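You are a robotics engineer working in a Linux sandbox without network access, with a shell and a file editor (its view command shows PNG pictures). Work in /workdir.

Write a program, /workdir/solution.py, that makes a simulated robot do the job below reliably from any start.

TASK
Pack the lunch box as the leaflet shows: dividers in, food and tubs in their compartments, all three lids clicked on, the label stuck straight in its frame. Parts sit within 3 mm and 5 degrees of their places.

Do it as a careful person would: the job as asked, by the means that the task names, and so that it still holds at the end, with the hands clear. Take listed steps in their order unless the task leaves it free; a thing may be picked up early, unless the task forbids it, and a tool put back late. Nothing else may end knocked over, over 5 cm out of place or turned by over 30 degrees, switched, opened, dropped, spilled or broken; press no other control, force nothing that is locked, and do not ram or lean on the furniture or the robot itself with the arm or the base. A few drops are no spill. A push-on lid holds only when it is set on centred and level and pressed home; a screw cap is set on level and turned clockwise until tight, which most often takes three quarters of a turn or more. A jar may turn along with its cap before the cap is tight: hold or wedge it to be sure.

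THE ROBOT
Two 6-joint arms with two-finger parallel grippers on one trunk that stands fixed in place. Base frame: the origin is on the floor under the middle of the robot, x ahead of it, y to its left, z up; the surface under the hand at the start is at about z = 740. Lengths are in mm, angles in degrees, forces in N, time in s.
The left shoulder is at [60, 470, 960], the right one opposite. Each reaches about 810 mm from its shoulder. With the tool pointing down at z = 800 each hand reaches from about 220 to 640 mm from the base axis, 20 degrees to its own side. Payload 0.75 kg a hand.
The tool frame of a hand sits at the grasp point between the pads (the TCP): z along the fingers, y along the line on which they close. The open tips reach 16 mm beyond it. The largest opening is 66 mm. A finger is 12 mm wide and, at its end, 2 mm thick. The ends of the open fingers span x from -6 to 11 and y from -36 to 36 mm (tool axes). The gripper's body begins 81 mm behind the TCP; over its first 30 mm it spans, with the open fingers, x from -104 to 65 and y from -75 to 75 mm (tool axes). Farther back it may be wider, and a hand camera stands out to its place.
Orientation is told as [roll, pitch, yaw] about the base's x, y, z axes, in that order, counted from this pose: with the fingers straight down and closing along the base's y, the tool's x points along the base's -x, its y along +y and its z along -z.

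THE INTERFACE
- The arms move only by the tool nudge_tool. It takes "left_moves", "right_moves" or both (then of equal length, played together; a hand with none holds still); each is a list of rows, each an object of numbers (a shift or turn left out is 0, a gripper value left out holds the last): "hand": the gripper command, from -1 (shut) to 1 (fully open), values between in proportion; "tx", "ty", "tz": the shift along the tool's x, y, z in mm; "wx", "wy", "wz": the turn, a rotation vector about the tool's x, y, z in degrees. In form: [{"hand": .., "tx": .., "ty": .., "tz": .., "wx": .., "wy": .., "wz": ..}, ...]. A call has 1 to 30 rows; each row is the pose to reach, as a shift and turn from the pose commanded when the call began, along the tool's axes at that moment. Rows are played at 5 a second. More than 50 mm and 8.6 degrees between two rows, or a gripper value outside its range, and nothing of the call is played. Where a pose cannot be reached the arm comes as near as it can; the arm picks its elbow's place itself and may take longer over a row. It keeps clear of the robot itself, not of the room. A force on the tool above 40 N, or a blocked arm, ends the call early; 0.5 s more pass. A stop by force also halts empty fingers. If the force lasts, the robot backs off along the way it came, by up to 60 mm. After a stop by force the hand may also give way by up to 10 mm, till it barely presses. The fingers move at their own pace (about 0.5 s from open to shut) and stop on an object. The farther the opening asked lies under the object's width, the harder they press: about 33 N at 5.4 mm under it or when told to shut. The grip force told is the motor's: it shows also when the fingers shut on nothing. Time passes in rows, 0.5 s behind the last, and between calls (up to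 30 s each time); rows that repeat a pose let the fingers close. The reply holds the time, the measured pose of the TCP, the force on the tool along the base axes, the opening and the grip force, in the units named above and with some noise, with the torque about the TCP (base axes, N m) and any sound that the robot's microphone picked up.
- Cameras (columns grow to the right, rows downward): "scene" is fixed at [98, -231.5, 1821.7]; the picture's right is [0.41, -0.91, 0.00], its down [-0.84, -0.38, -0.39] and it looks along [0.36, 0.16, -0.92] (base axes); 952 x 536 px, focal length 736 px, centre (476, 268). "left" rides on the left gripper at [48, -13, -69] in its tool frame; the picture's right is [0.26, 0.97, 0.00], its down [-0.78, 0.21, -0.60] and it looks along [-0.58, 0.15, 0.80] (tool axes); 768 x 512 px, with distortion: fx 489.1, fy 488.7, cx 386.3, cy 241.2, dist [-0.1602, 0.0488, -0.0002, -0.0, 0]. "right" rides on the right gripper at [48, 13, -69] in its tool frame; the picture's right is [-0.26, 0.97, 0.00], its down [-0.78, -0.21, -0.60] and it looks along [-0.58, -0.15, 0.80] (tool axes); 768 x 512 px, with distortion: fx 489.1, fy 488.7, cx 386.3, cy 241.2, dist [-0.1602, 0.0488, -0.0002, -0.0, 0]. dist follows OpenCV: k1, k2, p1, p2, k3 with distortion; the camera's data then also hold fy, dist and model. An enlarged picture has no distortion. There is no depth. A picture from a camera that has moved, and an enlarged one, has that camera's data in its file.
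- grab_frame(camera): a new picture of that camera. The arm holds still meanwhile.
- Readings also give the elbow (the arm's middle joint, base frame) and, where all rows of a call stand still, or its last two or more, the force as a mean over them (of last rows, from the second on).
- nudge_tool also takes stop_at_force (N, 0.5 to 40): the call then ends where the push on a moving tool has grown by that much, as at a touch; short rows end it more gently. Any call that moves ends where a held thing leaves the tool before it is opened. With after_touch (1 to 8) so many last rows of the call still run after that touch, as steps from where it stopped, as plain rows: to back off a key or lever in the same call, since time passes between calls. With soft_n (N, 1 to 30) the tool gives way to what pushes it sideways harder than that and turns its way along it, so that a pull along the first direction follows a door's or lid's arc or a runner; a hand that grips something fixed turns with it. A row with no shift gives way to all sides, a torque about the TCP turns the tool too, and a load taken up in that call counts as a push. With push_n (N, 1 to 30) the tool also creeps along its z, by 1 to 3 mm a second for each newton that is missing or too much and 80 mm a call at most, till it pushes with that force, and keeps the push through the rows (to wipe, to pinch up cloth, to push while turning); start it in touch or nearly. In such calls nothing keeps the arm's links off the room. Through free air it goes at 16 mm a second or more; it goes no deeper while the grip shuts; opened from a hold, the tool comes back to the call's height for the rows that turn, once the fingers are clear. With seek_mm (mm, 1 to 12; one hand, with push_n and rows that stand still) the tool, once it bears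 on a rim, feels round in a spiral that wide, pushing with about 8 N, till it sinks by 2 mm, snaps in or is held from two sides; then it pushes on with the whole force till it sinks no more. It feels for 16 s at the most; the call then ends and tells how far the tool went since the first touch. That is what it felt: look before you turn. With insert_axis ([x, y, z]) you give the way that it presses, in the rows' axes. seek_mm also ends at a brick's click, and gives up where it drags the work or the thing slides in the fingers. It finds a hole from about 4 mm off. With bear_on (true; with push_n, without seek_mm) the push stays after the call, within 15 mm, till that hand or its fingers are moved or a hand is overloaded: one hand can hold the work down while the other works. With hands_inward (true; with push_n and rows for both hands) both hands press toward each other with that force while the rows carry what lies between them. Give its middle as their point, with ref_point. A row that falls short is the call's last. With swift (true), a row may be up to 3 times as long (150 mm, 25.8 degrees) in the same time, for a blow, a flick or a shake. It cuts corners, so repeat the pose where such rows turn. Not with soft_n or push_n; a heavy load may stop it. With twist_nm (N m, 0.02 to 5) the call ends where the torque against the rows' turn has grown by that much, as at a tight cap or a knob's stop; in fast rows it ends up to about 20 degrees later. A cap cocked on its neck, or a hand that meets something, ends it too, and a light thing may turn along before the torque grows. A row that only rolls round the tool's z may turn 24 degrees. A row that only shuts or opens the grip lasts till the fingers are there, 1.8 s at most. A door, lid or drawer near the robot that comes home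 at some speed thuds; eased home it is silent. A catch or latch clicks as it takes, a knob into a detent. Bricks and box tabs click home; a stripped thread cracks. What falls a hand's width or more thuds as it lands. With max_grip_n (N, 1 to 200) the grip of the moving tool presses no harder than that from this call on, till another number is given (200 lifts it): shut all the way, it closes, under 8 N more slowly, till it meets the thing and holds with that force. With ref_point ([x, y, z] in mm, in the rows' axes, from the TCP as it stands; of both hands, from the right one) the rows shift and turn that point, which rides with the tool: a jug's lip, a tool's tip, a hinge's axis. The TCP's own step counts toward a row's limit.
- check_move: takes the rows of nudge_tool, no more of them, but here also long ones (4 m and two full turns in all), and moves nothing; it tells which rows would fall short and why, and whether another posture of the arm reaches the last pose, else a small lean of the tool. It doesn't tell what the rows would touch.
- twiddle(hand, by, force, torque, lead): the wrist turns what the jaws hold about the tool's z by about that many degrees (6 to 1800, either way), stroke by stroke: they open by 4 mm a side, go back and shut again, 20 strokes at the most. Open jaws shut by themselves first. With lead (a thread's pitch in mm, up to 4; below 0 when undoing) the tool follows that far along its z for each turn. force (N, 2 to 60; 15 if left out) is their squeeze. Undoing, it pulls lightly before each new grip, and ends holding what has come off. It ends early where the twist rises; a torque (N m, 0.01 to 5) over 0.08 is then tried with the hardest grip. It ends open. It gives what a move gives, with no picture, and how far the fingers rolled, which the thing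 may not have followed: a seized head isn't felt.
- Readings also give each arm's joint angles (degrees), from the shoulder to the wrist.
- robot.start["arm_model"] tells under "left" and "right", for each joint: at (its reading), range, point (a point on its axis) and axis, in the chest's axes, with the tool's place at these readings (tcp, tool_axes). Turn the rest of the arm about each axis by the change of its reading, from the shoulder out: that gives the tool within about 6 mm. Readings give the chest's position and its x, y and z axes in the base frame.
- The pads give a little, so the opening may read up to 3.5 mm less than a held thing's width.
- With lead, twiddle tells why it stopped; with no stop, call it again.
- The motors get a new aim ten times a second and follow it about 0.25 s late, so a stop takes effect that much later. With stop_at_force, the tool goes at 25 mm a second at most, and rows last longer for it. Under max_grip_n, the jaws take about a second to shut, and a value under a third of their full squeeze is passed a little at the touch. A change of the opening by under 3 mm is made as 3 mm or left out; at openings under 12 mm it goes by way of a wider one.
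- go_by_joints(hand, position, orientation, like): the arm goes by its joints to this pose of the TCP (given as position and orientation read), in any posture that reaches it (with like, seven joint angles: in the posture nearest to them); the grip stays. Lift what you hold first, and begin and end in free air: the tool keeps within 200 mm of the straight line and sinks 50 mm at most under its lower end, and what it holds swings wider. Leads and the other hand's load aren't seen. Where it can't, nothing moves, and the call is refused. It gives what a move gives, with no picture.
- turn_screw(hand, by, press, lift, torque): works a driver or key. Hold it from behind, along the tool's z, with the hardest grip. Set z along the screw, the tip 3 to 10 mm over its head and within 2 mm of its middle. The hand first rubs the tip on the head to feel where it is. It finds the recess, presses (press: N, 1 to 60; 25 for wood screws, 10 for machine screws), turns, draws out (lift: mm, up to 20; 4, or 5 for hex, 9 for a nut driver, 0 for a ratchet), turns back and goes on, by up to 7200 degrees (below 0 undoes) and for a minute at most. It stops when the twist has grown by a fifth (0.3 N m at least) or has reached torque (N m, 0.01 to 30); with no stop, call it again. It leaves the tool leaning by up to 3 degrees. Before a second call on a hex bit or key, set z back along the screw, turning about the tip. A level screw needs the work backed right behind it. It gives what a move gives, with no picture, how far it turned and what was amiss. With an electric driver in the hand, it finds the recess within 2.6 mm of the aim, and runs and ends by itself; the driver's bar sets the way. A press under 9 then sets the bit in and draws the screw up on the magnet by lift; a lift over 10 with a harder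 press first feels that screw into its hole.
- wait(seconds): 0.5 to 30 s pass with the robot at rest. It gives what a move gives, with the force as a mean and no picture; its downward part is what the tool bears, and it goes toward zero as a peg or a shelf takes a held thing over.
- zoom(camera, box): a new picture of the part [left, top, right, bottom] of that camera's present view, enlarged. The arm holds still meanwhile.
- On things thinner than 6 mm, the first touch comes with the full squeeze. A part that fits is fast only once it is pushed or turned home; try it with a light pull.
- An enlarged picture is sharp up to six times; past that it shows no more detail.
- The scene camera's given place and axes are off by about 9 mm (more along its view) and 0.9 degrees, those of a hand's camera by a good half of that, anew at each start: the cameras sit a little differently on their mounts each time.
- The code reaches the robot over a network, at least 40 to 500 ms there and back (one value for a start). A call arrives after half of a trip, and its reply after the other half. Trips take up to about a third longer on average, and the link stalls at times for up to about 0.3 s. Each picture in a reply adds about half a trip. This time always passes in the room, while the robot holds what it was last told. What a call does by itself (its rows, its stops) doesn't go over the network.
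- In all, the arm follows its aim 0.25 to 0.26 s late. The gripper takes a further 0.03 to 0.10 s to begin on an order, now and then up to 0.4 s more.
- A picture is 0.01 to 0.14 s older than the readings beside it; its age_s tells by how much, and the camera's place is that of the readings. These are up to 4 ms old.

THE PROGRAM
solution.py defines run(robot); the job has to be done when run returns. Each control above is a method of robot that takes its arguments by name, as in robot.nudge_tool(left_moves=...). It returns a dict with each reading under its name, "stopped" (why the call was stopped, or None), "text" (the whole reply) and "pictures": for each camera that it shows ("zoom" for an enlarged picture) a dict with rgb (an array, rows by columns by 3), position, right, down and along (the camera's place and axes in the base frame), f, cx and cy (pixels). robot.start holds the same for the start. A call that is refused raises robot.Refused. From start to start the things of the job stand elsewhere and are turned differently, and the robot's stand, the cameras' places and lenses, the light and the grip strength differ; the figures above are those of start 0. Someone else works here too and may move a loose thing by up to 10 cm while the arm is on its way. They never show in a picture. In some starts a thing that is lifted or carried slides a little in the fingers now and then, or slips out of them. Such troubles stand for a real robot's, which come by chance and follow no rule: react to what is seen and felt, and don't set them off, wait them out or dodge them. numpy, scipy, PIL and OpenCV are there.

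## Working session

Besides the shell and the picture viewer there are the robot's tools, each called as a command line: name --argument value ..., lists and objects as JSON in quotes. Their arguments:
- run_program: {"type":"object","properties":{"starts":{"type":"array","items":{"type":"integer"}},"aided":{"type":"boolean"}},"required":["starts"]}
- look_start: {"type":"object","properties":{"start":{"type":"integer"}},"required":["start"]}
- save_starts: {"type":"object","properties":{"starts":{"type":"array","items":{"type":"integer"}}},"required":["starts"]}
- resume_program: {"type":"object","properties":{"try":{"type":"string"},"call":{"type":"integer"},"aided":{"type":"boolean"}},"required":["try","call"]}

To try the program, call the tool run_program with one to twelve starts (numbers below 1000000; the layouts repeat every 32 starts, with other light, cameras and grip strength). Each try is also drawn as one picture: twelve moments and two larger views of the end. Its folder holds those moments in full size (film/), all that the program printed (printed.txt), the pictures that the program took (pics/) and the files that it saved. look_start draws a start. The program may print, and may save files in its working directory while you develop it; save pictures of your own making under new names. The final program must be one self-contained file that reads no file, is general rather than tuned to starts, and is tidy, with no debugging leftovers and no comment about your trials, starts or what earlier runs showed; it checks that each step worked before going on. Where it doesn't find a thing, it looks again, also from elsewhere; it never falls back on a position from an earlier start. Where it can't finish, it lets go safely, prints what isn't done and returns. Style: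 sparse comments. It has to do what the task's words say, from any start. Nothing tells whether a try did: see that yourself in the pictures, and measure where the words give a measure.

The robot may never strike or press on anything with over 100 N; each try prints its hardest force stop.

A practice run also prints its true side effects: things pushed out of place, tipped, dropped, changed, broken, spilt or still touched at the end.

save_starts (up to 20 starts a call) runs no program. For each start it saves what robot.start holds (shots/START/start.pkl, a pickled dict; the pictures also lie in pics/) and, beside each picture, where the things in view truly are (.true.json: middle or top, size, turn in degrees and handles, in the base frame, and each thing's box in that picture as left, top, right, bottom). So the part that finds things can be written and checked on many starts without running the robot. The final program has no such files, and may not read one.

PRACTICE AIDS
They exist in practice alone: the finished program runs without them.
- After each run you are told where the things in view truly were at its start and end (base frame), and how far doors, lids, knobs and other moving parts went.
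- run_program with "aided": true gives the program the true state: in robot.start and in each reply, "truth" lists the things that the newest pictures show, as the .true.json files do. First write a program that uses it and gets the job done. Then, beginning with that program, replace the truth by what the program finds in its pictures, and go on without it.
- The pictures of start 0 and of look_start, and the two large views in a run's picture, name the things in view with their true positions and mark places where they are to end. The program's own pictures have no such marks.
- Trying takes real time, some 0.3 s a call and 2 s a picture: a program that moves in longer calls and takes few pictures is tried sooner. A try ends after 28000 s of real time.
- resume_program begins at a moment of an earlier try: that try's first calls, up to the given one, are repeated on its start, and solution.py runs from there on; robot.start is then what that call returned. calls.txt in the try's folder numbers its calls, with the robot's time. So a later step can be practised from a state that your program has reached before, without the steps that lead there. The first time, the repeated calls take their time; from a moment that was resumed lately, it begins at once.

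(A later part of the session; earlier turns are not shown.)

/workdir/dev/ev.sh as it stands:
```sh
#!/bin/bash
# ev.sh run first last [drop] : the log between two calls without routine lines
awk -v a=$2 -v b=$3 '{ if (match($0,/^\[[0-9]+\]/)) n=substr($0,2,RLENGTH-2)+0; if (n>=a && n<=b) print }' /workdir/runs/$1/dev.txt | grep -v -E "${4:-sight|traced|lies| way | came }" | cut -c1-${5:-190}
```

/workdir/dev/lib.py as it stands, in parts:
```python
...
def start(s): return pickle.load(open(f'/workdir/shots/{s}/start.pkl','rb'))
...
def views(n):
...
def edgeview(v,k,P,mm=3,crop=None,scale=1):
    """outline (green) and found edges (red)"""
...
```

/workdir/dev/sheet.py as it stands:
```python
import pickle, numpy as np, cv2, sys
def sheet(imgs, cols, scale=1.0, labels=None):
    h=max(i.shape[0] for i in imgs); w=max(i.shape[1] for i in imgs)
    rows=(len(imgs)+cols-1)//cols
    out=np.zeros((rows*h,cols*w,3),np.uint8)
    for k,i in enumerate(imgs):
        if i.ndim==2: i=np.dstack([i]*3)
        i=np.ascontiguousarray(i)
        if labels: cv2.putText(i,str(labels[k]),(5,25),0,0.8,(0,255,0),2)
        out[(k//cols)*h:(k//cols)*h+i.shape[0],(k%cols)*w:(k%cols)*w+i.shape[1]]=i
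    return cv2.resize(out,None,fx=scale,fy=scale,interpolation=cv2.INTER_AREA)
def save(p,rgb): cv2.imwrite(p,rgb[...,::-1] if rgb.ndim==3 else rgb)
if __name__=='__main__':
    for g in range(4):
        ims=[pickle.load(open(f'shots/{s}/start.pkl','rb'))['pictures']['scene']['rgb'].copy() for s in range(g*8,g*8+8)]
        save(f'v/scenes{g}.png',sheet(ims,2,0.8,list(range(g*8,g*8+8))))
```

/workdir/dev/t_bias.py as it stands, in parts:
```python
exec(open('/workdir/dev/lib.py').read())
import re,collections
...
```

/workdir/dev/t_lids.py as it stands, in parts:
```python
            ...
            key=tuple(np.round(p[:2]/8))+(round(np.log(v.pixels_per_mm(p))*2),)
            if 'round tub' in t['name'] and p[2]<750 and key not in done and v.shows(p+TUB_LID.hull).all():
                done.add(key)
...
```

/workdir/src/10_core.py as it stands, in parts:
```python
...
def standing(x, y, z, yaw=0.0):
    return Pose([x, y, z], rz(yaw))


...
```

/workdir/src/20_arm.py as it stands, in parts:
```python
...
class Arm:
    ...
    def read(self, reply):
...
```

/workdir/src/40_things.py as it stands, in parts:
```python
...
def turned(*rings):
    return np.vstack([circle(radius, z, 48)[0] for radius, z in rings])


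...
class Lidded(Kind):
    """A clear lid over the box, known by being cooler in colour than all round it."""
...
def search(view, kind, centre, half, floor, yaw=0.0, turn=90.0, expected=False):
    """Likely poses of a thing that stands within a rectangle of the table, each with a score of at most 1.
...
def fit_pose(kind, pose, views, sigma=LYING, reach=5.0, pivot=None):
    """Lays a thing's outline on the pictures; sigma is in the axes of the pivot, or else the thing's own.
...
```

```bash
cd /workdir && dev/ev.sh 041_start2 470 512 "sight [bcrls][^i]|lies [lscr]" 200 | head -30; dev/ev.sh 041_start31 484 504 "sight [bcrls][^i]|lies [lscr]" 200; grep -h -A12 "tub lid .* boxed" runs/041_start*/dev.txt | grep -E "in hand|boxed" | cut -c1-170
```

```text
[471]       sight tub lid [316.95  -7.   740.  ] -0.0 score 0.32 fit 0.61 vis 1.00 like 0.73 [([317.0, -6.0, 745.0], 120.0, 0)]
[471] tub lid right boxed cost 3.0 lean 0 [ 313.21 -177.21  769.48] [ 60.17  51.06  67.85   1.42  62.86 -11.82] [ 48.31  25.88 110.52   1.31  45.33   2.49]
[473]       sight tub lid [318.09  -3.48 740.  ] 0.0 score 0.74 fit 0.67 vis 1.00 like 0.67 [([317.0, -6.0, 745.0], 120.0, 0)]
[473]    spot [1.14 3.52 0.  ]
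[480]       lower [-0.92 -0.25 -0.26  0.13 -0.23  0.06] [-1.5 -2.8  3.7]
[481]    grip [-1.49 -0.19 -0.31  0.04  0.2   0.24] width 55.0 force 10.0
[484]    trim [-0.05 -0.21 -0.36 -0.04 -0.13 -0.04] 82 156
[484]    in hand [-0.72 -0.76  2.28  0.   -0.   -0.  ] fit 0.98 vis 0.80 [ 315.04 -176.28  802.65] -56.0 0.3 [([311.0, -178.0, 811.0], 94.0, 0)]
[491]       lower [ 0.3  -0.21  1.25  0.11  0.36 -0.41] [0.3 0.1 1.3]
[492]    release [-0.   -0.6   1.34 -0.1   0.43 -0.2 ] [-2.9 -5.3  3. ]
[495]       sight tub lid [ 307.48 -188.18  769.48] -0.0 score 0.61 fit 0.61 vis 1.00 like 1.00 [([304.0, -189.0, 777.0], 79.0, 13)]
[495]    lid lies True [ 10.54  -6.47   0.01  -0.     0.   -15.  ] ('true', array([11. , -7.1,  2. ]), -59, 13)
== checkpoint 495 t 1121.0
[496] tub lid right relay cost 22.5 lean 30 [334.  -4. 740.] [51.25 41.88 86.07 -4.59 83.29 -7.15] [ 69.1   64.73  45.69 -25.7   85.81 -56.42]
[498]    trim [-0.35 -0.19 -0.9  -0.12 -0.09 -0.02] 66 193
[502]       lower [ 1.89  1.83  1.56 -0.01 -0.35  0.04] [ 3.6  4.4 -2.1]
[503]       lower [-0.41 -0.04 -1.12  0.23 -0.12 -0.04] [0.9 1.8 2. ]
[504]    grip [-0.91 -1.38 -2.75  0.01  0.1  -0.19] width 55.4 force 9.9
[506]       lower [ 0.24  1.14  0.54 -0.24 -0.18 -0.14] [ -3.9 -11.5   4.5]
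[506]    release [ 0.24  1.14  2.04 -0.24 -0.18 -0.14] [ -3.9 -11.5   4.5]
[511]       sight rib [ 398.22 -170.74  744.13] -85.2 score 0.68 fit 0.97 vis 1.00 like 0.64 [([395.0, -172.0, 758.0], -86.0, 0)]
[511]       sight rice roll [286.61 -98.45 743.91] 0.0 score 0.72 fit 0.94 vis 0.88 like 0.86 [([284.0, -99.0, 755.0], -111.0, 0)]
[511]       sight rice roll [326.84 -96.1  743.98] -0.0 score 0.71 fit 0.97 vis 0.86 like 0.81 [([325.0, -97.0, 755.0], -141.0, 0)]
== checkpoint 511 t 1162.5
[511] radish tub right boxed cost 4.0 lean 0 [ 312.75 -177.48  743.98] [ 48.33  26.45 111.54   1.29  43.72   2.46] [ 48.35  26.86 110.76   1.29  44.1    2.47]
[484]       lower [-0.02 -0.74 -2.29 -0.06 -0.13 -0.09] [ 1.2 -3.5  3.9]
[494]    release [-0.67  0.15  1.28  0.26 -0.63 -0.2 ] [-5.  15.1  2.1]
[499]       sight tub lid [ 272.7  -113.6   769.41] 0.0 score 0.61 fit 0.96 vis 1.00 like 1.00 [([266.0, -112.0, 777.0], 166.0, 9)]
[499]    lid lies True [-0.74 -1.55 -0.01 -0.   -0.   15.  ] ('true', array([-1.1, -2.6,  2. ]), 31, 9)
[470] tub lid right boxed cost 2.9 lean 0 [ 382.46 -226.83  769.48] [ 55.05  46.43  77.4   -1.28  55.7  -18.93] [ 37.79  27.97 106.66  -1.32  44.83 -19.69]
[481]    in hand [ 0.37 -0.27  2.51  0.   -0.    0.  ] fit 1.00 vis 0.76 [ 382.68 -227.38  800.61] -16.2 0.2 [([383.0, -228.0, 809.0], -132.0, 1)]
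[517] tub lid right boxed cost 3.0 lean 0 [ 401.35 -304.85  769.48] [ 60.38  39.81  90.9   -1.28  48.82 -28.61] [ 26.67  24.68 112.88  -1.31  41.88 -30.81]
[527]    in hand [-0.53 -0.13  2.76  0.   -0.    0.  ] fit 0.97 vis 0.81 [ 400.84 -301.76  799.61] -76.4 0.5 [([401.0, -303.0, 809.0], -113.0, 1)]
[454] tub lid left boxed cost 27.6 lean 35 [ 327.34 -121.15  769.47] None [ 61.51  53.72  63.41  26.51  35.74 -50.6 ]
[462] tub lid left boxed cost 27.5 lean 35 [ 327.39 -121.15  769.47] None [ 61.5   53.72  63.4   26.51  35.74 -50.61]
[470] tub lid left boxed cost 27.5 lean 35 [ 327.34 -121.16  769.47] None [ 61.51  53.72  63.41  26.51  35.74 -50.61]
[478] tub lid left boxed cost 27.6 lean 35 [ 327.39 -121.15  769.47] None [ 61.5   53.72  63.41  26.51  35.74 -50.61]
[486] tub lid left boxed cost 27.5 lean 35 [ 327.34 -121.16  769.47] None [ 61.51  53.72  63.41  26.51  35.74 -50.62]
[494] tub lid left boxed cost 27.6 lean 35 [ 327.39 -121.15  769.47] None [ 61.5   53.72  63.4   26.52  35.74 -50.63]
[503] tub lid left boxed cost 27.6 lean 35 [ 327.35 -121.18  769.47] None [ 61.51  53.73  63.39  26.51  35.75 -50.61]
[511] tub lid left boxed cost 27.6 lean 35 [ 327.42 -121.18  769.46] None [ 61.51  53.74  63.37  26.48  35.78 -50.59]
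[519] tub lid left boxed cost 27.7 lean 35 [ 327.42 -121.25  769.44] None [ 61.53  53.79  63.29  26.4   35.86 -50.5 ]
[527] tub lid left boxed cost 27.6 lean 35 [ 327.33 -121.16  769.52] None [ 61.5   53.74  63.35  26.51  35.82 -50.57]
[536] tub lid left boxed cost 27.6 lean 35 [ 327.37 -121.14  769.52] None [ 61.49  53.74  63.35  26.52  35.82 -50.58]
[545] tub lid left boxed cost 27.6 lean 35 [ 327.38 -121.14  769.52] None [ 61.49  53.73  63.35  26.52  35.82 -50.58]
[545] tub lid right boxed cost 2.9 lean 0 [ 410.11 -180.06  769.46] [57.97 36.45 97.88 -1.11 43.2  -4.72] [40.67 35.06 93.18 -1.15 49.2  -6.88]
[560]    in hand [-2.49 -0.65  3.96  0.   -0.   -0.  ] fit 0.94 vis 0.81 [ 410.27 -179.1   798.1 ] -120.2 0.6 [([412.0, -178.0, 759.0], 50.0, 0)]
[618] tub lid right boxed cost 3.3 lean 0 [ 408.17 -261.35  769.3 ] [ 59.75  39.39  91.87  -1.11  46.27 -32.93] [ 32.04  28.4  106.43  -1.15  43.   -16.09]
[641]    in hand [-6.6  -0.8   4.05  0.   -0.    0.  ] fit 0.90 vis 0.80 [ 410.05 -257.68  794.69] -44.8 0.5 [([414.0, -258.0, 759.0], 4.0, 0)]
[471] tub lid right boxed cost 3.0 lean 0 [ 313.21 -177.21  769.48] [ 60.17  51.06  67.85   1.42  62.86 -11.82] [ 48.31  25.88 110.52   1.31  45.33   2.49]
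[484]    in hand [-0.72 -0.76  2.28  0.   -0.   -0.  ] fit 0.98 vis 0.80 [ 315.04 -176.28  802.65] -56.0 0.3 [([311.0, -178.0, 811.0], 94.0, 0)]
[525] tub lid right boxed cost 3.5 lean 0 [ 311.81 -178.16  769.48] [ 58.64  53.25  63.4    1.42  65.12 -13.35] [ 48.38  25.66 110.93   1.28  45.13   2.51]
[541]    in hand [-0.6  -0.83  2.35  0.   -0.    0.  ] fit 0.93 vis 0.82 [ 311.08 -178.08  802.67] -11.3 0.4 [([309.0, -179.0, 759.0], 53.0, 0)]
[584] tub lid right boxed cost 14.0 lean 20 [ 317.9  -257.36  769.5 ] [ 48.26  61.34  49.07  12.38  53.73 -29.19] [  26.76   20.56  123.78   32.05   43.89 -118.33]
[598]    in hand [-3.53 -0.76  2.38  0.   -0.   -0.  ] fit 0.65 vis 0.81 [ 316.94 -250.87  802.53] 49.1 1.3 [([314.0, -253.0, 810.0], -116.0, 1)]
[478] tub lid right boxed cost 2.9 lean 0 [ 379.36 -274.37  769.5 ] [ 57.22  41.27  87.77  -1.86  50.72 -18.43] [ 32.6   24.01 114.01  -1.87  41.63 -17.98]
[498]    in hand [-0.8  -0.33  1.42 -0.   -0.    0.  ] fit 0.98 vis 0.80 [ 378.9  -274.31  801.76] -55.4 0.5 [([378.0, -274.0, 759.0], 155.0, 0)]
[539] tub lid right boxed cost 3.8 lean 0 [ 459.14 -267.84  769.65] [ 57.56  40.72  88.89  -1.86  50.15 -93.08] [  28.18   33.33   96.22   -1.85   50.1  -112.42]
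[553]    in hand [-0.94 -0.42  1.55  0.   -0.    0.  ] fit 0.97 vis 0.81 [ 458.04 -263.41  799.75] -85.2 1.2 [([458.0, -264.0, 810.0], 110.0, 1)]
[493] tub lid right boxed cost 11.2 lean 20 [ 354.66 -218.82  769.48] [ 43.19  60.48  51.17   9.48  50.65 -38.08] [  32.74   25.19  115.12   26.3    39.44 -103.23]
[508]    in hand [-2.66 -0.71  3.12  0.    0.   -0.  ] fit 0.66 vis 0.68 [ 351.81 -214.34  803.36] 22.8 0.7 [([355.0, -214.0, 811.0], -11.0, 1)]
[636] tub lid right boxed cost 12.4 lean 10 [ 326.99 -293.2   769.56] None [ 37.23  13.62 134.15  -9.91  20.72  19.77]
[649]    in hand [-1.14 -0.56  3.09  0.   -0.   -0.  ] fit 0.97 vis 0.65 [ 330.58 -293.3   800.28] -21.9 1.4 [([331.0, -292.0, 759.0], 160.0, 0)]
[505] tub lid left boxed cost 21.4 lean 30 [ 329.24 -124.52  769.49] None [ 61.16  58.92  51.23  22.85  44.98 -47.42]
[515]    in hand [-1.92  0.03  1.26 -0.   -0.    0.  ] fit 0.97 vis 0.81 [ 332.64 -122.87  794.11] -68.6 1.8 [([333.0, -126.0, 759.0], -76.0, 0)]
[423] tub lid left boxed cost 8.9 lean 10 [276.27 -35.57 769.46] [38.07 65.11 39.58 -1.94 67.04  5.33] [68.42 45.34 73.15 -5.44 53.97 22.26]
[439]    in hand [-2.39  0.51  4.26 -0.    0.    0.  ] fit 0.96 vis 0.82 [283.53 -33.63 796.54] -15.6 1.3 [([275.0, -31.0, 805.0], -7.0, 2)]
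[461] tub lid left boxed cost 10.8 lean 10 [ 274.3  -114.38  769.41] [39.42 37.09 96.7  -7.24 38.9  26.29] [71.44 64.35 35.37 -5.13 72.91 23.7 ]
[471]    in hand [-1.89  0.45  4.04  0.    0.   -0.  ] fit 0.98 vis 0.82 [ 279.87 -112.85  792.29] -30.6 0.7 [([272.0, -110.0, 801.0], 166.0, 1)]
[558] tub lid left boxed cost 10.9 lean 20 [ 275.85 -116.36  769.38] [ 41.39  50.06  72.12   9.88  40.63 -28.85] [ 67.35  54.41  57.3   10.44  50.94 -32.39]
[567]    in hand [-3.09  0.48  4.55 -0.    0.    0.  ] fit 0.60 vis 0.80 [ 279.03 -116.82  794.64] -31.0 3.4 [([273.0, -113.0, 802.0], 164.0, 1)]
[556] tub lid right boxed cost 9.6 lean 10 [ 414.28 -196.33  769.51] [47.87 65.88 38.31 -0.48 65.75  2.59] [ 37.32  28.79 105.56   0.86  35.52  -3.94]
[569]    in hand [-1.35 -0.4   3.19  0.    0.    0.  ] fit 0.93 vis 0.81 [ 414.63 -196.48  802.98] -4.6 0.5 [([414.0, -196.0, 759.0], -158.0, 0)]
[614] tub lid right boxed cost 4.6 lean 0 [ 492.97 -203.42  769.62] [55.78 59.92 49.98  0.1  70.02 -4.69] [31.51 43.45 76.6   0.07 59.77 -9.04]
[627]    in hand [-0.52 -0.39  2.06 -0.    0.    0.  ] fit 0.78 vis 0.78 [ 492.49 -202.44  801.67] -50.1 1.1 [([492.0, -204.0, 759.0], -153.0, 0)]
```

```bash
cd /workdir && cat > /tmp/t.py <<'EOF'
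exec(open('/workdir/dev/lib.py').read())
import re
res={}; ims=[]
for d in sorted(glob.glob('/workdir/runs/041*')):
    n=os.path.basename(d); V=views(n); txt=open(d+'/dev.txt').read()
    for blk in txt.split('== checkpoint')[1:]:
        if not re.search(r'tub lid \w+ boxed',blk): continue
        m=re.search(r'\[(\d+)\] +in hand \[(.*?)\] fit \S+ vis \S+ \[(.*?)\]',blk)
        if not m: continue
        v=V[int(m[1])]; p=np.array(m[3].split(),float); t=[t for t in v.truth if 'round tub' in t['name'] and t['centre'][2]>790]
        if not t: continue
        # camera pose after the trim: rebuilt from the logged estimate is not possible, so compare heights relative to it
        tr=re.search(r'trim \[(.*?)\] (\d+) (\d+)',blk[blk.rfind('trim',0,m.start()):]); 
        out=[]
        for R in (29,28.5,28,27.5):
            k=Lidded('x',turned((R,0),(R,11)),7)
            v0=copy.copy(v); start=standing(*p)
            pose,fit,vis=fit_pose(k,start,[v0],[3,3,3,.5,.5,.5],4.0)
            out+= [pose.p[2]]; res.setdefault(R,[]).append([pose.p[2]-out[0]+p[2]+5.5-t[0]['centre'][2],fit])
            if R==28 and len(ims)<6: ims.append(edgeview(v,k,pose,2,420))
for R,a in res.items(): a=np.array(a); print(R,a[:,0].round(1),a.mean(0),a.std(0))
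save('v/a.png',sheet(ims,3,1))
EOF
python3 /tmp/t.py
```

```text
29 [-2.9 -3.9 -3.4 -3.8 -2.9 -2.8 -2.  -3.7 -4.8 -2.1 -3.2 -1.4 -3.  -3.2 -1.9 -2.5 -2.8] [-2.96  0.89] [0.82 0.13]
28.5 [-1.6 -2.6 -2.  -2.4 -1.5 -1.4 -0.8 -2.3 -3.4 -1.1 -2.1 -0.9 -1.7 -2.  -0.7 -1.3 -1.5] [-1.72  0.88] [0.68 0.13]
28 [-0.2 -1.2 -0.6 -1.1 -0.1  0.   0.2 -1.  -2.  -0.  -0.9 -0.2 -0.6 -0.8  0.4 -0.2 -0.1] [-0.48  0.88] [0.6  0.13]
27.5 [ 1.1  0.1  0.8  0.3  1.3  1.5  1.4  0.4 -0.6  1.   0.3  0.5  0.6  0.4  1.6  1.   1.2] [0.77 0.88] [0.56 0.13]
```

View /workdir/v/a.png

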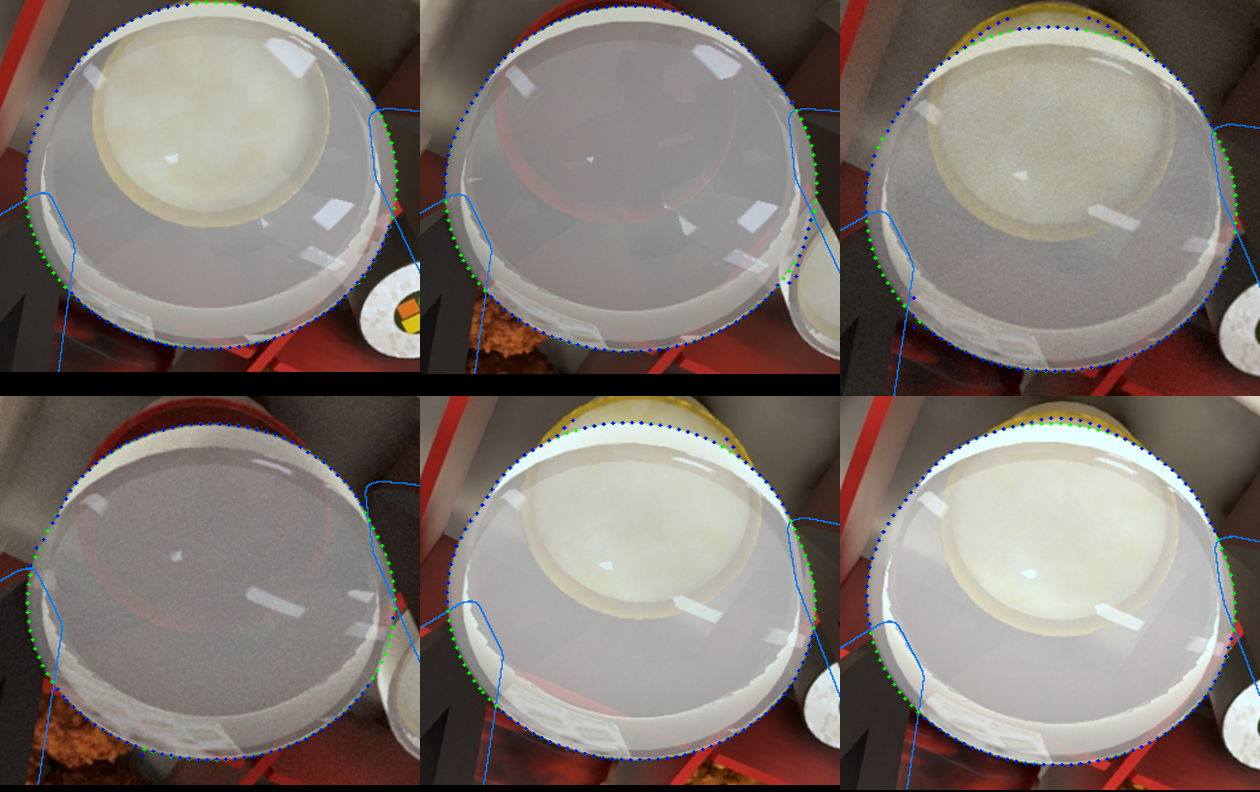

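```bash
cd /workdir && wc -l src/*.py && cat dev/build.sh && cat src/10_core.py src/20_arm.py
```

```text
   291 src/10_core.py
   252 src/20_arm.py
   220 src/30_calib.py
   300 src/40_things.py
   165 src/50_plan.py
   314 src/60_cell.py
   365 src/70_job.py
   313 src/80_lids.py
  2220 total
#!/bin/bash
# build.sh final | build.sh [-r RUN CALL] [extra dev files]
cd /workdir
if [ "$1" = final ]; then cat src/*.py | grep -v -E '^\s*(dbg|checkpoint)\(' > solution.py
else
  cat src/*.py > solution.py
  if [ "$1" = -r ]; then
    python3 -c "
import glob,base64,zlib
f=glob.glob('runs/%03d_*/cp_$3.pkl'%int('$2'))[0]
print('\n_CALL=$3\n_STATE=%r'%base64.b64encode(zlib.compress(open(f,'rb').read())).decode())" >> solution.py || exit 1
    shift 3
  fi
  cat "$@" dev/wrap.py >> solution.py
fi
python3 -m py_compile solution.py
"""Packs the lunch box: dividers, food, tubs, three lids and the label."""
import copy
import functools
import itertools

import cv2
import numpy as np
from scipy.ndimage import gaussian_filter1d, map_coordinates, maximum_filter1d

TABLE = 740.0
UP = np.array([0.0, 0.0, 1.0])
DOWNWARD = np.diag([-1.0, 1.0, -1.0])


class Failed(Exception):
    pass


class Mishap(Failed):
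    """A step went wrong in a way that a new look and a new try may mend."""


def unit(v):
    v = np.asarray(v, float)
    return v / (np.linalg.norm(v, axis=-1, keepdims=True) + 1e-12)


def norm(v):
    return float(np.linalg.norm(v))


def wrap(angle, period=360.0):
    return (angle + period / 2) % period - period / 2


def rot(vector):
    """Rotation matrix of a rotation vector in degrees."""
    return cv2.Rodrigues(np.radians(np.asarray(vector, float)))[0]


def rotvec(R):
    sine = np.array([R[2, 1] - R[1, 2], R[0, 2] - R[2, 0], R[1, 0] - R[0, 1]]) / 2
    angle = np.arctan2(norm(sine), (np.trace(R) - 1) / 2)
    if angle > 3.0:
        return np.degrees(cv2.Rodrigues(np.ascontiguousarray(R))[0].ravel())
    return np.degrees(angle) * unit(sine)


def rx(angle):
    return rot([angle, 0, 0])


def ry(angle):
    return rot([0, angle, 0])


def rz(angle):
    return rot([0, 0, angle])


def bearing(v):
    return float(np.degrees(np.arctan2(v[1], v[0])))


def heading(angle):
    return np.array([np.cos(np.radians(angle)), np.sin(np.radians(angle)), 0.0])


class Pose:
    def __init__(self, p=(0, 0, 0), R=np.eye(3)):
        self.p, self.R = np.array(p, float), np.array(R, float)

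    def __mul__(self, other):
        return Pose(self.p + self.R @ other.p, self.R @ other.R)

    def __call__(self, points):
        return np.asarray(points, float) @ self.R.T + self.p

    def inv(self):
        return Pose(-self.R.T @ self.p, self.R.T)

    def shifted(self, shift):
        return Pose(self.p + shift, self.R)

    def up(self, height):
        return self.shifted(UP * height)

    def nudged(self, x):
        """Shifted by x[:3] and turned about its own origin by x[3:], in the outer axes."""
        return Pose(self.p + x[:3], rot(x[3:6]) @ self.R)

    def to(self, other):
        return np.r_[other.p - self.p, rotvec(other.R @ self.R.T)]

    def toward(self, other, part):
        return self.nudged(self.to(other) * part)

    @property
    def yaw(self):
        return bearing(self.R[:, 0])

    @property
    def tilt(self):
        return float(np.degrees(np.arccos(np.clip(self.R[2, 2], -1, 1))))


def standing(x, y, z, yaw=0.0):
    return Pose([x, y, z], rz(yaw))


def solve(residual, x, sigma, mean=None, scale=None, rounds=4):
    """Gauss-Newton with a Gaussian prior and, given a scale, Cauchy weights. Returns x and the data's information."""
    x = np.array(x, float)
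    mean = np.zeros(len(x)) if mean is None else mean
    prior = 1 / np.asarray(sigma, float) ** 2
    for _ in range(rounds):
        r = residual(x)
        J = np.column_stack([(residual(x + step) - r) / 0.01 for step in 0.01 * np.eye(len(x))])
        dx = np.zeros(len(x))
        for _ in range(1 if scale is None else 4):
            w = np.ones(len(r)) if scale is None else 1 / (1 + ((r + J @ dx) / scale) ** 2)
            info = J.T @ (J * w[:, None])
            dx = -np.linalg.solve(info + np.diag(prior), J.T @ (w * r) + prior * (x - mean))
        x += dx
        if np.abs(dx).max() < 0.02:
            break
    return x, info


# ---------------------------------------------------------------- pictures

def told_pose(picture):
    u, _, vt = np.linalg.svd(np.array([picture["right"], picture["down"], picture["along"]], float).T)
    return Pose(picture["position"], u @ vt)


class View:
    """A picture with the calibrated pose of its camera."""

    def __init__(self, picture, pose, white=(1, 1, 1)):
        self.pose, self.white = pose, np.array(white, float)
        self.rgb = picture["rgb"].astype(np.float32) / np.float32(white)
        self.f = np.array([picture["f"], picture.get("fy", picture["f"])], float)
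        self.centre = np.array([picture["cx"], picture["cy"]], float)
        self.dist = np.array(picture.get("dist", np.zeros(5)), float)
        self.size = np.array(self.rgb.shape[1::-1])
        self.grey = self.rgb.mean(2)
        self.hidden = np.zeros(self.grey.shape, bool)
        self.brightness = self.table_brightness()

    def table_brightness(self):
        rgb = self.rgb[::4, ::4].reshape(-1, 3)
        level = rgb.mean(1)
        plain = (np.ptp(rgb, axis=1) < 0.15 * level) & (level > 0.5 * np.percentile(level, 85))
        return float(np.percentile(level[plain], 40)) if plain.sum() > 50 else float(np.percentile(level, 70))

    def hide(self, points, margin=3):
        """Marks what a convex body covers."""
        ahead = (points - self.pose.p) @ self.pose.R[:, 2] > 5
        if ahead.sum() > 2:
            hull = cv2.convexHull(np.int32(np.clip(np.round(self.project(points[ahead])), -9000, 9000)))
            cv2.fillConvexPoly(self.hidden.view(np.uint8), hull, 1)
            cv2.polylines(self.hidden.view(np.uint8), [hull], True, 1, int(2 * margin) + 1)

    def warp(self, r2):
        return 1 + r2 * (self.dist[0] + r2 * (self.dist[1] + r2 * self.dist[4]))

    def project(self, points, pose=None):
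        pose = pose or self.pose
        local = (np.asarray(points, float) - pose.p) @ pose.R
        xy = local[..., :2] / np.maximum(local[..., 2:], 1.0)
        return xy * self.warp(np.minimum((xy ** 2).sum(-1, keepdims=True), 2.0)) * self.f + self.centre

    def rays(self, uv):
        seen = xy = (np.asarray(uv, float) - self.centre) / self.f
        for _ in range(10):
            xy = seen / self.warp((xy ** 2).sum(-1, keepdims=True))
        return unit(np.concatenate([xy, np.ones_like(xy[..., :1])], -1) @ self.pose.R.T)

    def on_level(self, uv, z):
        rays = self.rays(uv)
        return self.pose.p + rays * (z - self.pose.p[2]) / np.minimum(rays[..., 2:], -0.05)

    def sample(self, image, uv, outside=np.nan):
        return map_coordinates(image, [uv[..., 1], uv[..., 0]], order=1, cval=outside)

    def shows(self, points, margin=3):
        uv = self.project(points)
        inside = ((uv >= margin) & (uv < self.size - 1 - margin)).all(-1)
        col, row = np.moveaxis(np.clip(np.round(uv), 0, self.size - 1).astype(int), -1, 0)
        return inside & ~self.hidden[row, col]

    def pixels_per_mm(self, point):
        return self.f[0] / max((point - self.pose.p) @ self.pose.R[:, 2], 20.0)

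    def ridges(self, width, point, rest=0.0):
        """A copy that shows what is brighter than its ground and, near a point, narrower than this, and a share of the rest."""
        view, size = copy.copy(self), 2 * int(width * self.pixels_per_mm(point) / 2) + 1
        smooth = cv2.GaussianBlur(self.rgb, (0, 0), 0.8) + 10
        ground = cv2.morphologyEx(smooth, cv2.MORPH_OPEN, cv2.getStructuringElement(cv2.MORPH_ELLIPSE, (size, size)))
        view.rgb, view.brightness = np.log(smooth / ground) + rest * np.log(ground), 0.3
        view.grey = view.rgb.mean(2)
        return view

    def flat(self, image, centre, half, z, step):
        """The image as seen from above on the level z; rows run along x, columns along y."""
        xs, ys = (c + np.arange(-h, h + step / 2, step) for c, h in zip(centre, np.broadcast_to(half, 2)))
        grid = np.stack(np.broadcast_arrays(xs[:, None], ys[None], z), -1)
        blur = step * self.pixels_per_mm(grid[len(xs) // 2, len(ys) // 2]) / 2.5
        if blur > 0.6:
            image = cv2.GaussianBlur(image, (0, 0), blur)
        top = cv2.remap(image, self.project(grid).astype(np.float32), None, cv2.INTER_LINEAR,
                        borderMode=cv2.BORDER_REPLICATE)
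        return top, self.shows(grid, 1), grid

    def edges(self, image, outline, reach, least, pose=None):
        """Where the image falls, going outward, within reach pixels of each point of an outline."""
        points, outward, along = outline
        uv = self.project(points, pose)
        tangent = unit(self.project(points + 0.3 * along, pose) - uv)
        normal = tangent[:, ::-1] * [1, -1]
        normal *= np.where(((self.project(points + 0.3 * outward, pose) - uv) * normal).sum(1) < 0, -1, 1)[:, None]
        offsets = np.arange(-reach - 3, reach + 3.01, 0.5)
        line = uv[:, None] + offsets[None, :, None] * normal[:, None]
        profile = self.sample(image, line)
        unseen = np.isnan(profile) | (self.sample(self.hidden.view(np.uint8), line, 1) > 0)
        fall = -2 * gaussian_filter1d(np.nan_to_num(profile), 1.5, axis=1, order=1)
        unseen = maximum_filter1d(unseen, 11, axis=1)
        fall[unseen] = 0
        peak = (fall > np.roll(fall, 1, 1)) & (fall >= np.roll(fall, -1, 1)) & (np.abs(offsets) <= reach)
        best = np.clip((fall * peak * (1 - 0.5 * (offsets / (reach + 1)) ** 2)).argmax(1), 1, len(offsets) - 2)
        k = np.arange(len(best))
        a, b, c = fall[k, best - 1], fall[k, best], fall[k, best + 1]
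        found = peak[k, best] & (b > least) & (a > 0) & (c > 0)
        offset = offsets[best] + np.clip(0.25 * (a - c) / np.minimum(a - 2 * b + c, -1e-9), -0.5, 0.5)
        return found, uv + offset[:, None] * normal, normal, ~unseen[:, len(offsets) // 2]


def segment(start, end, outward, step):
    start, end = np.array(start, float), np.array(end, float)
    n = max(2, int(norm(end - start) / step) + 1)
    return np.stack([np.linspace(start, end, n), np.tile(outward, (n, 1)), np.tile(unit(end - start), (n, 1))])


def joined(parts):
    return np.concatenate(list(parts), 1)


def rectangle(a, b, z, corner, step):
    return joined([segment([corner - a, s * b, z], [a - corner, s * b, z], [0, s, 0], step) for s in (1, -1)]
                  + [segment([s * a, corner - b, z], [s * a, b - corner, z], [s, 0, 0], step) for s in (1, -1)])


def frame_marks(a, b, z, corner=2, step=2):
    """Both edges of a bright line round a rectangle."""
    inner = rectangle(a - 2.4, b - 2.4, z, corner, step)
    inner[1] *= -1
    return joined([rectangle(a, b, z, corner, step), inner])


def circle(radius, z, n=60):
    outward = np.array([heading(a) for a in np.arange(n) * 360 / n])
    return np.stack([outward * radius + UP * z, outward, np.cross(UP, outward)])


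def placed(pose, outline):
    return np.stack([pose(outline[0]), outline[1] @ pose.R.T, outline[2] @ pose.R.T])


def fit_edges(parts, sigma, reaches, x=None, slack=0.6):
    """Fits parameters so that outlines meet the edges in pictures.

    Each part is (view, image, least step, outline as a function of the parameters). Returns the parameters,
    their information, how many points lie on an edge and how many are in sight.
    """
    x = np.zeros(len(sigma)) if x is None else x
    info, hits, in_sight = np.zeros((len(x), len(x))), 0, 0
    for reach in reaches:
        marks = [view.edges(image, outline(x), reach, least) for view, image, least, outline in parts]
        scale = max(slack, reach / 5)

        def residual(y):
            return np.concatenate([((part[0].project(part[3](y)[0][ok]) - uv[ok]) * normal[ok]).sum(1)
                                   for part, (ok, uv, normal, _) in zip(parts, marks)]) / scale

        in_sight = sum(int(mark[3].sum()) for mark in marks)
        if sum(mark[0].sum() for mark in marks) < 4:
            return x, 0 * info, 0, in_sight
        x, info = solve(residual, x, sigma, scale=1.0, rounds=2)
        hits = int((np.abs(residual(x)) < 2).sum())
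    return x, info, hits, in_sight


# ---------------------------------------------------------------- arms

JOINTS = [0, 1, 3, 4, 5, 6]
# Half the play that friction leaves between a joint and its command, in degrees.
PLAY = np.array([0.27, 0.7, 0.48, 0.08, 0.18, 0.38])
# The joints' stiffness in N m a degree.
STIFFNESS = np.array([0.75, 4.6, 4.0, 0.4, 0.65, 0.3])
READY = np.array([-15.0, -25.0, 113.0, 0.0, 92.0, 0.0])
ASIDE = READY - [40, 0, 0, 0, 0, 0]
OPENING = 66.0


class Arm:
    """One arm. Poses are true ones unless called told; joint angles are as read."""

    def __init__(self, robot, side):
        self.robot, self.side = robot, side
        model = robot.start["arm_model"][side]
        points = np.array(model["point"], float)
        self.sense = 1 if model["axis"][0][2] > 0 else -1
        self.shoulder = points[1] + np.round(robot.start["chest position"])
        self.upper, self.fore = norm(points[3] - points[1]), norm(points[5] - points[3])
        self.hand = norm(model["tcp"] - points[5])
        elbow = points[3] - points[1]
        self.crook = np.degrees(np.arctan2(elbow @ heading(self.sense * model["at"][0]), elbow[2])) - model["at"][1]
        self.limits = np.array(model["range"], float)[JOINTS]
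        self.offset = self.calibrated = np.zeros(6)
        self.rise = 0.0
        self.snaps = 0
        self.read(robot.start)
        self.command = self.q.copy()
        self.told_mount = self.told(self.q).inv() * told_pose(robot.start["pictures"][side])
        self.mount = self.told_mount
        self.play = PLAY.copy()
        self.white = np.ones(3)
        self.gap = OPENING

    def told(self, q):
        swing = rz(self.sense * q[0])
        fore = swing @ ry(q[1] + q[2])
        R = fore @ rz(self.sense * q[3]) @ ry(q[4]) @ rz(self.sense * q[5])
        upper = swing @ ry(q[1] + self.crook)
        return Pose(self.shoulder + self.upper * upper[:, 2] + self.fore * fore[:, 2] + self.hand * R[:, 2], R)

    def told_joints(self, pose, near):
        """The joint angles nearest to near, and by how far the wrist stays inside the arm's reach."""
        wrist = pose.p - self.hand * pose.R[:, 2] - self.shoulder
        span = norm(wrist)
        spare = self.upper + self.fore - span
        span = np.clip(span, 50, self.upper + self.fore - 0.01)
        lift = np.degrees(np.arccos((self.upper ** 2 + span ** 2 - self.fore ** 2) / (2 * self.upper * span)))
        bend = np.degrees(np.arccos((span ** 2 - self.upper ** 2 - self.fore ** 2) / (2 * self.upper * self.fore)))
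        swing = bearing(wrist)
        shoulder = np.degrees(np.arctan2(norm(wrist[:2]), wrist[2])) - lift - self.crook
        elbow = bend + self.crook
        M = (rz(swing) @ ry(shoulder + elbow)).T @ pose.R
        options = []
        for s in (1, -1):
            roll = bearing(s * M[:2, 2])
            pitch = s * np.degrees(np.arccos(np.clip(M[2, 2], -1, 1)))
            spin = bearing(((rz(roll) @ ry(pitch)).T @ M)[:, 0])
            options.append(np.array([self.sense * swing, shoulder, elbow, self.sense * roll, pitch, self.sense * spin]))
        return min(options, key=lambda q: abs(wrap(q[3] - near[3]))), spare

    def forward(self, q):
        return self.told(q + self.offset).up(self.rise)

    def joints(self, pose, near=None, spare=8.0, margin=4.0):
        """Joint angles for a pose, or None where it is out of reach."""
        q, left = self.told_joints(pose.up(-self.rise), np.zeros(6) if near is None else near)
        q = q - self.offset
        inside = (q > self.limits[:, 0] + margin) & (q < self.limits[:, 1] - margin)
        return q if left >= spare and inside.all() else None

    def read(self, reply):
        roll, pitch, yaw = reply[self.side + "_orientation"]
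        pose = Pose(reply[self.side + "_position"], rz(yaw) @ ry(pitch) @ rx(roll) @ DOWNWARD)
        angles = np.array(reply[self.side + "_joint angles"], float)[JOINTS]
        self.q = self.told_joints(pose, angles)[0] if abs(angles[4]) > 8 else angles
        self.width = reply[self.side + "_width"]
        self.force = np.array(reply[self.side + "_ft_force"], float)
        self.snaps += "snap" in str(reply.get("heard"))
        self.reply = reply

    @property
    def pose(self):
        return self.forward(self.q)

    def play_at(self, q):
        """The shoulder's friction grows with its load."""
        wrist = self.upper * np.sin(np.radians(q[1] + self.crook)) + self.fore * np.sin(np.radians(q[1] + q[2]))
        return self.play * [1, 0.2 + 0.8 * abs(wrist) / 450, 1, 1, 1, 1]

    def send(self, commands, gap=None, **options):
        """Plays joint commands as rows. Returns whether all were played."""
        if gap is not None:
            self.gap = gap
        steps, last = [], self.command
        for command in commands:
            change = self.told(last).to(self.told(command))
            n = int(max(norm(change[:3]) / 45, norm(change[3:]) / 8)) + 1
            steps += [last + (command - last) * k / n for k in range(1, n + 1)]
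            last = command
        over = next((k for k, q in enumerate(steps) if q[4] * self.command[4] < 0), None)
        if over is None:
            return self.play_rows(steps, gap, options)
        bent = [k for k, q in enumerate(steps) if abs(q[4]) > 8]
        before = max([k for k in bent if k < over], default=-1)
        after = min([k for k in bent if k >= over], default=len(steps) - 1)
        return (self.play_rows(steps[:before + 1], gap, options) and self.flip_wrist(steps[before + 1:after + 1])
                and self.send(steps[after + 1:], gap, **options))

    def flip_wrist(self, steps):
        """Passes the stretched wrist, where rows don't say which way it shall bend."""
        q, pose = steps[-1], self.told(steps[-1])
        M = pose.R @ DOWNWARD
        angles = np.degrees([np.arctan2(M[2, 1], M[2, 2]), -np.arcsin(M[2, 0]), np.arctan2(M[1, 0], M[0, 0])])
        try:
            self.read(self.robot.go_by_joints(hand=self.side, position=pose.p.tolist(), orientation=angles.tolist(),
                                              like=np.insert(q, 2, 0.0).tolist()))
        except self.robot.Refused:
            self.play_rows(steps, None, {})
        done = not self.reply["stopped"] and np.abs(self.q - q).max() < 20
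        self.command = q.copy() if done else self.q.copy()
        return done

    def play_rows(self, steps, gap, options):
        for first in range(0, len(steps), 30):
            base, rows = self.told(self.command).inv(), []
            for command in steps[first:first + 30]:
                step = base * self.told(command)
                row = dict(zip(("tx", "ty", "tz", "wx", "wy", "wz"), map(float, np.r_[step.p, rotvec(step.R)])))
                rows.append(row if gap is None else dict(row, hand=float(np.clip(2 * gap / OPENING - 1, -1, 1))))
            reply = self.robot.nudge_tool(**{self.side + "_moves": rows}, **options)
            self.read(reply)
            if reply["stopped"] or "out of reach" in reply["text"]:
                self.command = self.q.copy()
                return False
            self.command = steps[first:first + 30][-1].copy()
        return True

    def track(self, path, gap=None, free=True, **options):
        """Follows joint angles, leading each joint by its play. In free air the lead is checked against the readings."""
        lead, last, commands = self.command - self.q, self.q, []
        lead = np.clip(lead, -self.play_at(last), self.play_at(last))
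        for q in path:
            lead = lead + (np.sign(q - last) * self.play_at(q) - lead) * np.minimum(1, np.abs(q - last) / 0.06)
            commands.append(q + lead)
            last = q
        start = self.q
        done = self.send(commands, gap, **options)
        if done and free:
            play, lag = self.play_at(self.q), self.command - self.q
            sliding = (np.abs(self.q - start) > 0.1) & (np.abs(lead) > 0.9 * play)
            self.command = self.q + np.where(sliding, (lag + lead) / 2, np.clip(lag, -1.2 * play, 1.2 * play))
        return done

    def line(self, goal, speed=120.0, near=None):
        """Joint angles along a straight line, from here or from the posture near, easing in and out."""
        path, near = [], self.q if near is None else near
        start = self.forward(near)
        change = start.to(goal)
        for part in eased(max(norm(change[:3]) / speed, norm(change[3:]) / (speed / 4))):
            near = self.joints(start.nudged(change * part), near, 0.5, 0.0)
            if near is None:
                raise Failed("the %s hand can't reach along a straight line" % self.side)
            path.append(near)
        return path

    def go(self, *goals, speed=120.0, gap=None, **options):
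        path = []
        for goal in goals:
            path += self.line(goal, speed, path[-1] if path else None)
        return self.track(path, gap, **options)

    def arc(self, start, end, lift=0.0):
        """Joint angles along a way by the joints, on which the shoulder lifts by some degrees."""
        seconds = max(norm(self.forward(start).p - self.forward(end).p) / 200, np.abs(end - start).max() / 38, lift / 8)
        hump = lift * np.array([0, -1, 0, 0, 1, 0])
        return [start + (end - start) * part + hump * np.sin(np.pi * min(part, 1)) ** 0.6 for part in eased(seconds)]

    def swing(self, q, gap=None):
        return self.track(self.arc(self.q, q), gap)

    def settle(self, goal, within=0.8, point=(0, 0, 0), height=1.2, turn=0.8, patience=10):
        """Corrects in free air until a point of the tool is where the goal has it; the demands ease with each try.

        Joints that have arrived are left in the middle of their play, where they keep still.
        """
        target = self.joints(goal, self.q, 0.5, 0.0)
        if target is None:
            raise Failed("the %s hand can't reach its place" % self.side)
        stuck = np.zeros(6)
        for k in range(patience + 9):
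            start, play, at = self.q, self.play_at(self.q), self.pose(point)
            error, slack = goal(point) - at, 1 + 0.07 * k + 0.2 * max(0, k - patience)
            if max(norm(error[:2]) / within, abs(error[2]) / height, norm(self.pose.to(goal)[3:]) / turn) <= slack:
                return
            J = np.column_stack([(self.forward(start + step)(point) - at) / 0.01 for step in 0.01 * np.eye(6)])
            miss = target - start
            miss[3:] *= np.abs(miss[3:]) > 0.6 * turn
            rest = error - J @ miss
            miss[:3] += np.linalg.solve(J[:, :3].T @ J[:, :3] + 2 * np.eye(3), J[:, :3].T @ rest)
            effect = np.linalg.norm(J * np.array([1 / within, 1 / within, 1 / height])[:, None], axis=0)
            sense = np.sign(miss) * (np.abs(miss) * np.maximum(effect, 1 / turn) > 0.4)
            lead = np.maximum(sense * (self.command - start) + 0.25 * play * (stuck == sense), 0.6 * play)
            self.send([start + 0.8 * miss * np.abs(sense) + sense * np.minimum(lead, 2.2 * play)])
            stuck = sense * (sense * (self.q - start) < 0.3 * np.abs(miss))

    def pressing(self, q, point, force):
        """The command under which a point of the tool, held up in the posture q, pushes straight down with this force."""
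        lever = np.array([self.forward(q)(point)[2] - self.forward(q + step)(point)[2] for step in 0.01 * np.eye(6)])
        lever = np.degrees(lever / 0.01) / 1000
        return q + force * lever / STIFFNESS + self.play_at(q) * np.clip(lever / 0.03, -1, 1)

    def feel_play(self):
        """Measures the joints' play by moving them to and fro."""
        home, lags = self.command.copy(), []
        for sense in (1, -1, 1):
            goal = home + sense * 2.0 * np.array([1, -1, 1, 1, -1, 1])
            self.send([self.command + (goal - self.command) * part for part in np.linspace(0.1, 1, 10)])
            lags.append(self.command - self.q)
        first = (lags[0] + lags[2]) / 2
        felt = np.abs(first - lags[1]) / 2 / (self.play_at(self.q) / self.play)
        self.play = np.clip(0.7 * felt + 0.3 * PLAY, 0.5 * PLAY, 1.8 * PLAY)
        self.command = self.command - (first + lags[1]) / 2

    def set_gap(self, gap, force=200.0):
        """Opens or shuts the fingers while the arm holds still."""
        self.send([self.command], gap, max_grip_n=force)
        return self.width

    def relax(self):
        self.send([self.q.copy()])

    def picture(self):
        picture = self.robot.grab_frame(camera=self.side)["pictures"][self.side]
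        if abs(self.q[4]) > 8:
            self.q = self.told_joints(told_pose(picture) * self.told_mount.inv(), self.q)[0]
        return picture


def eased(seconds):
    """Parts of a way, one a row, for a move that would take this long at its top speed."""
    if seconds <= 0.2:
        return np.array([1.0]) if seconds < 0.05 else np.array([0.7, 1.0])
    ramp = [0.3, 0.65] if seconds > 0.6 else [0.5]
    tail = [0.7, 0.42, 0.2, 0.07] if seconds > 0.6 else [0.5, 0.15]
    steps = np.array(ramp + [1.0] * max(0, int(np.ceil(5 * seconds - sum(ramp) - sum(tail)))) + tail)
    return np.cumsum(steps) / steps.sum()
```

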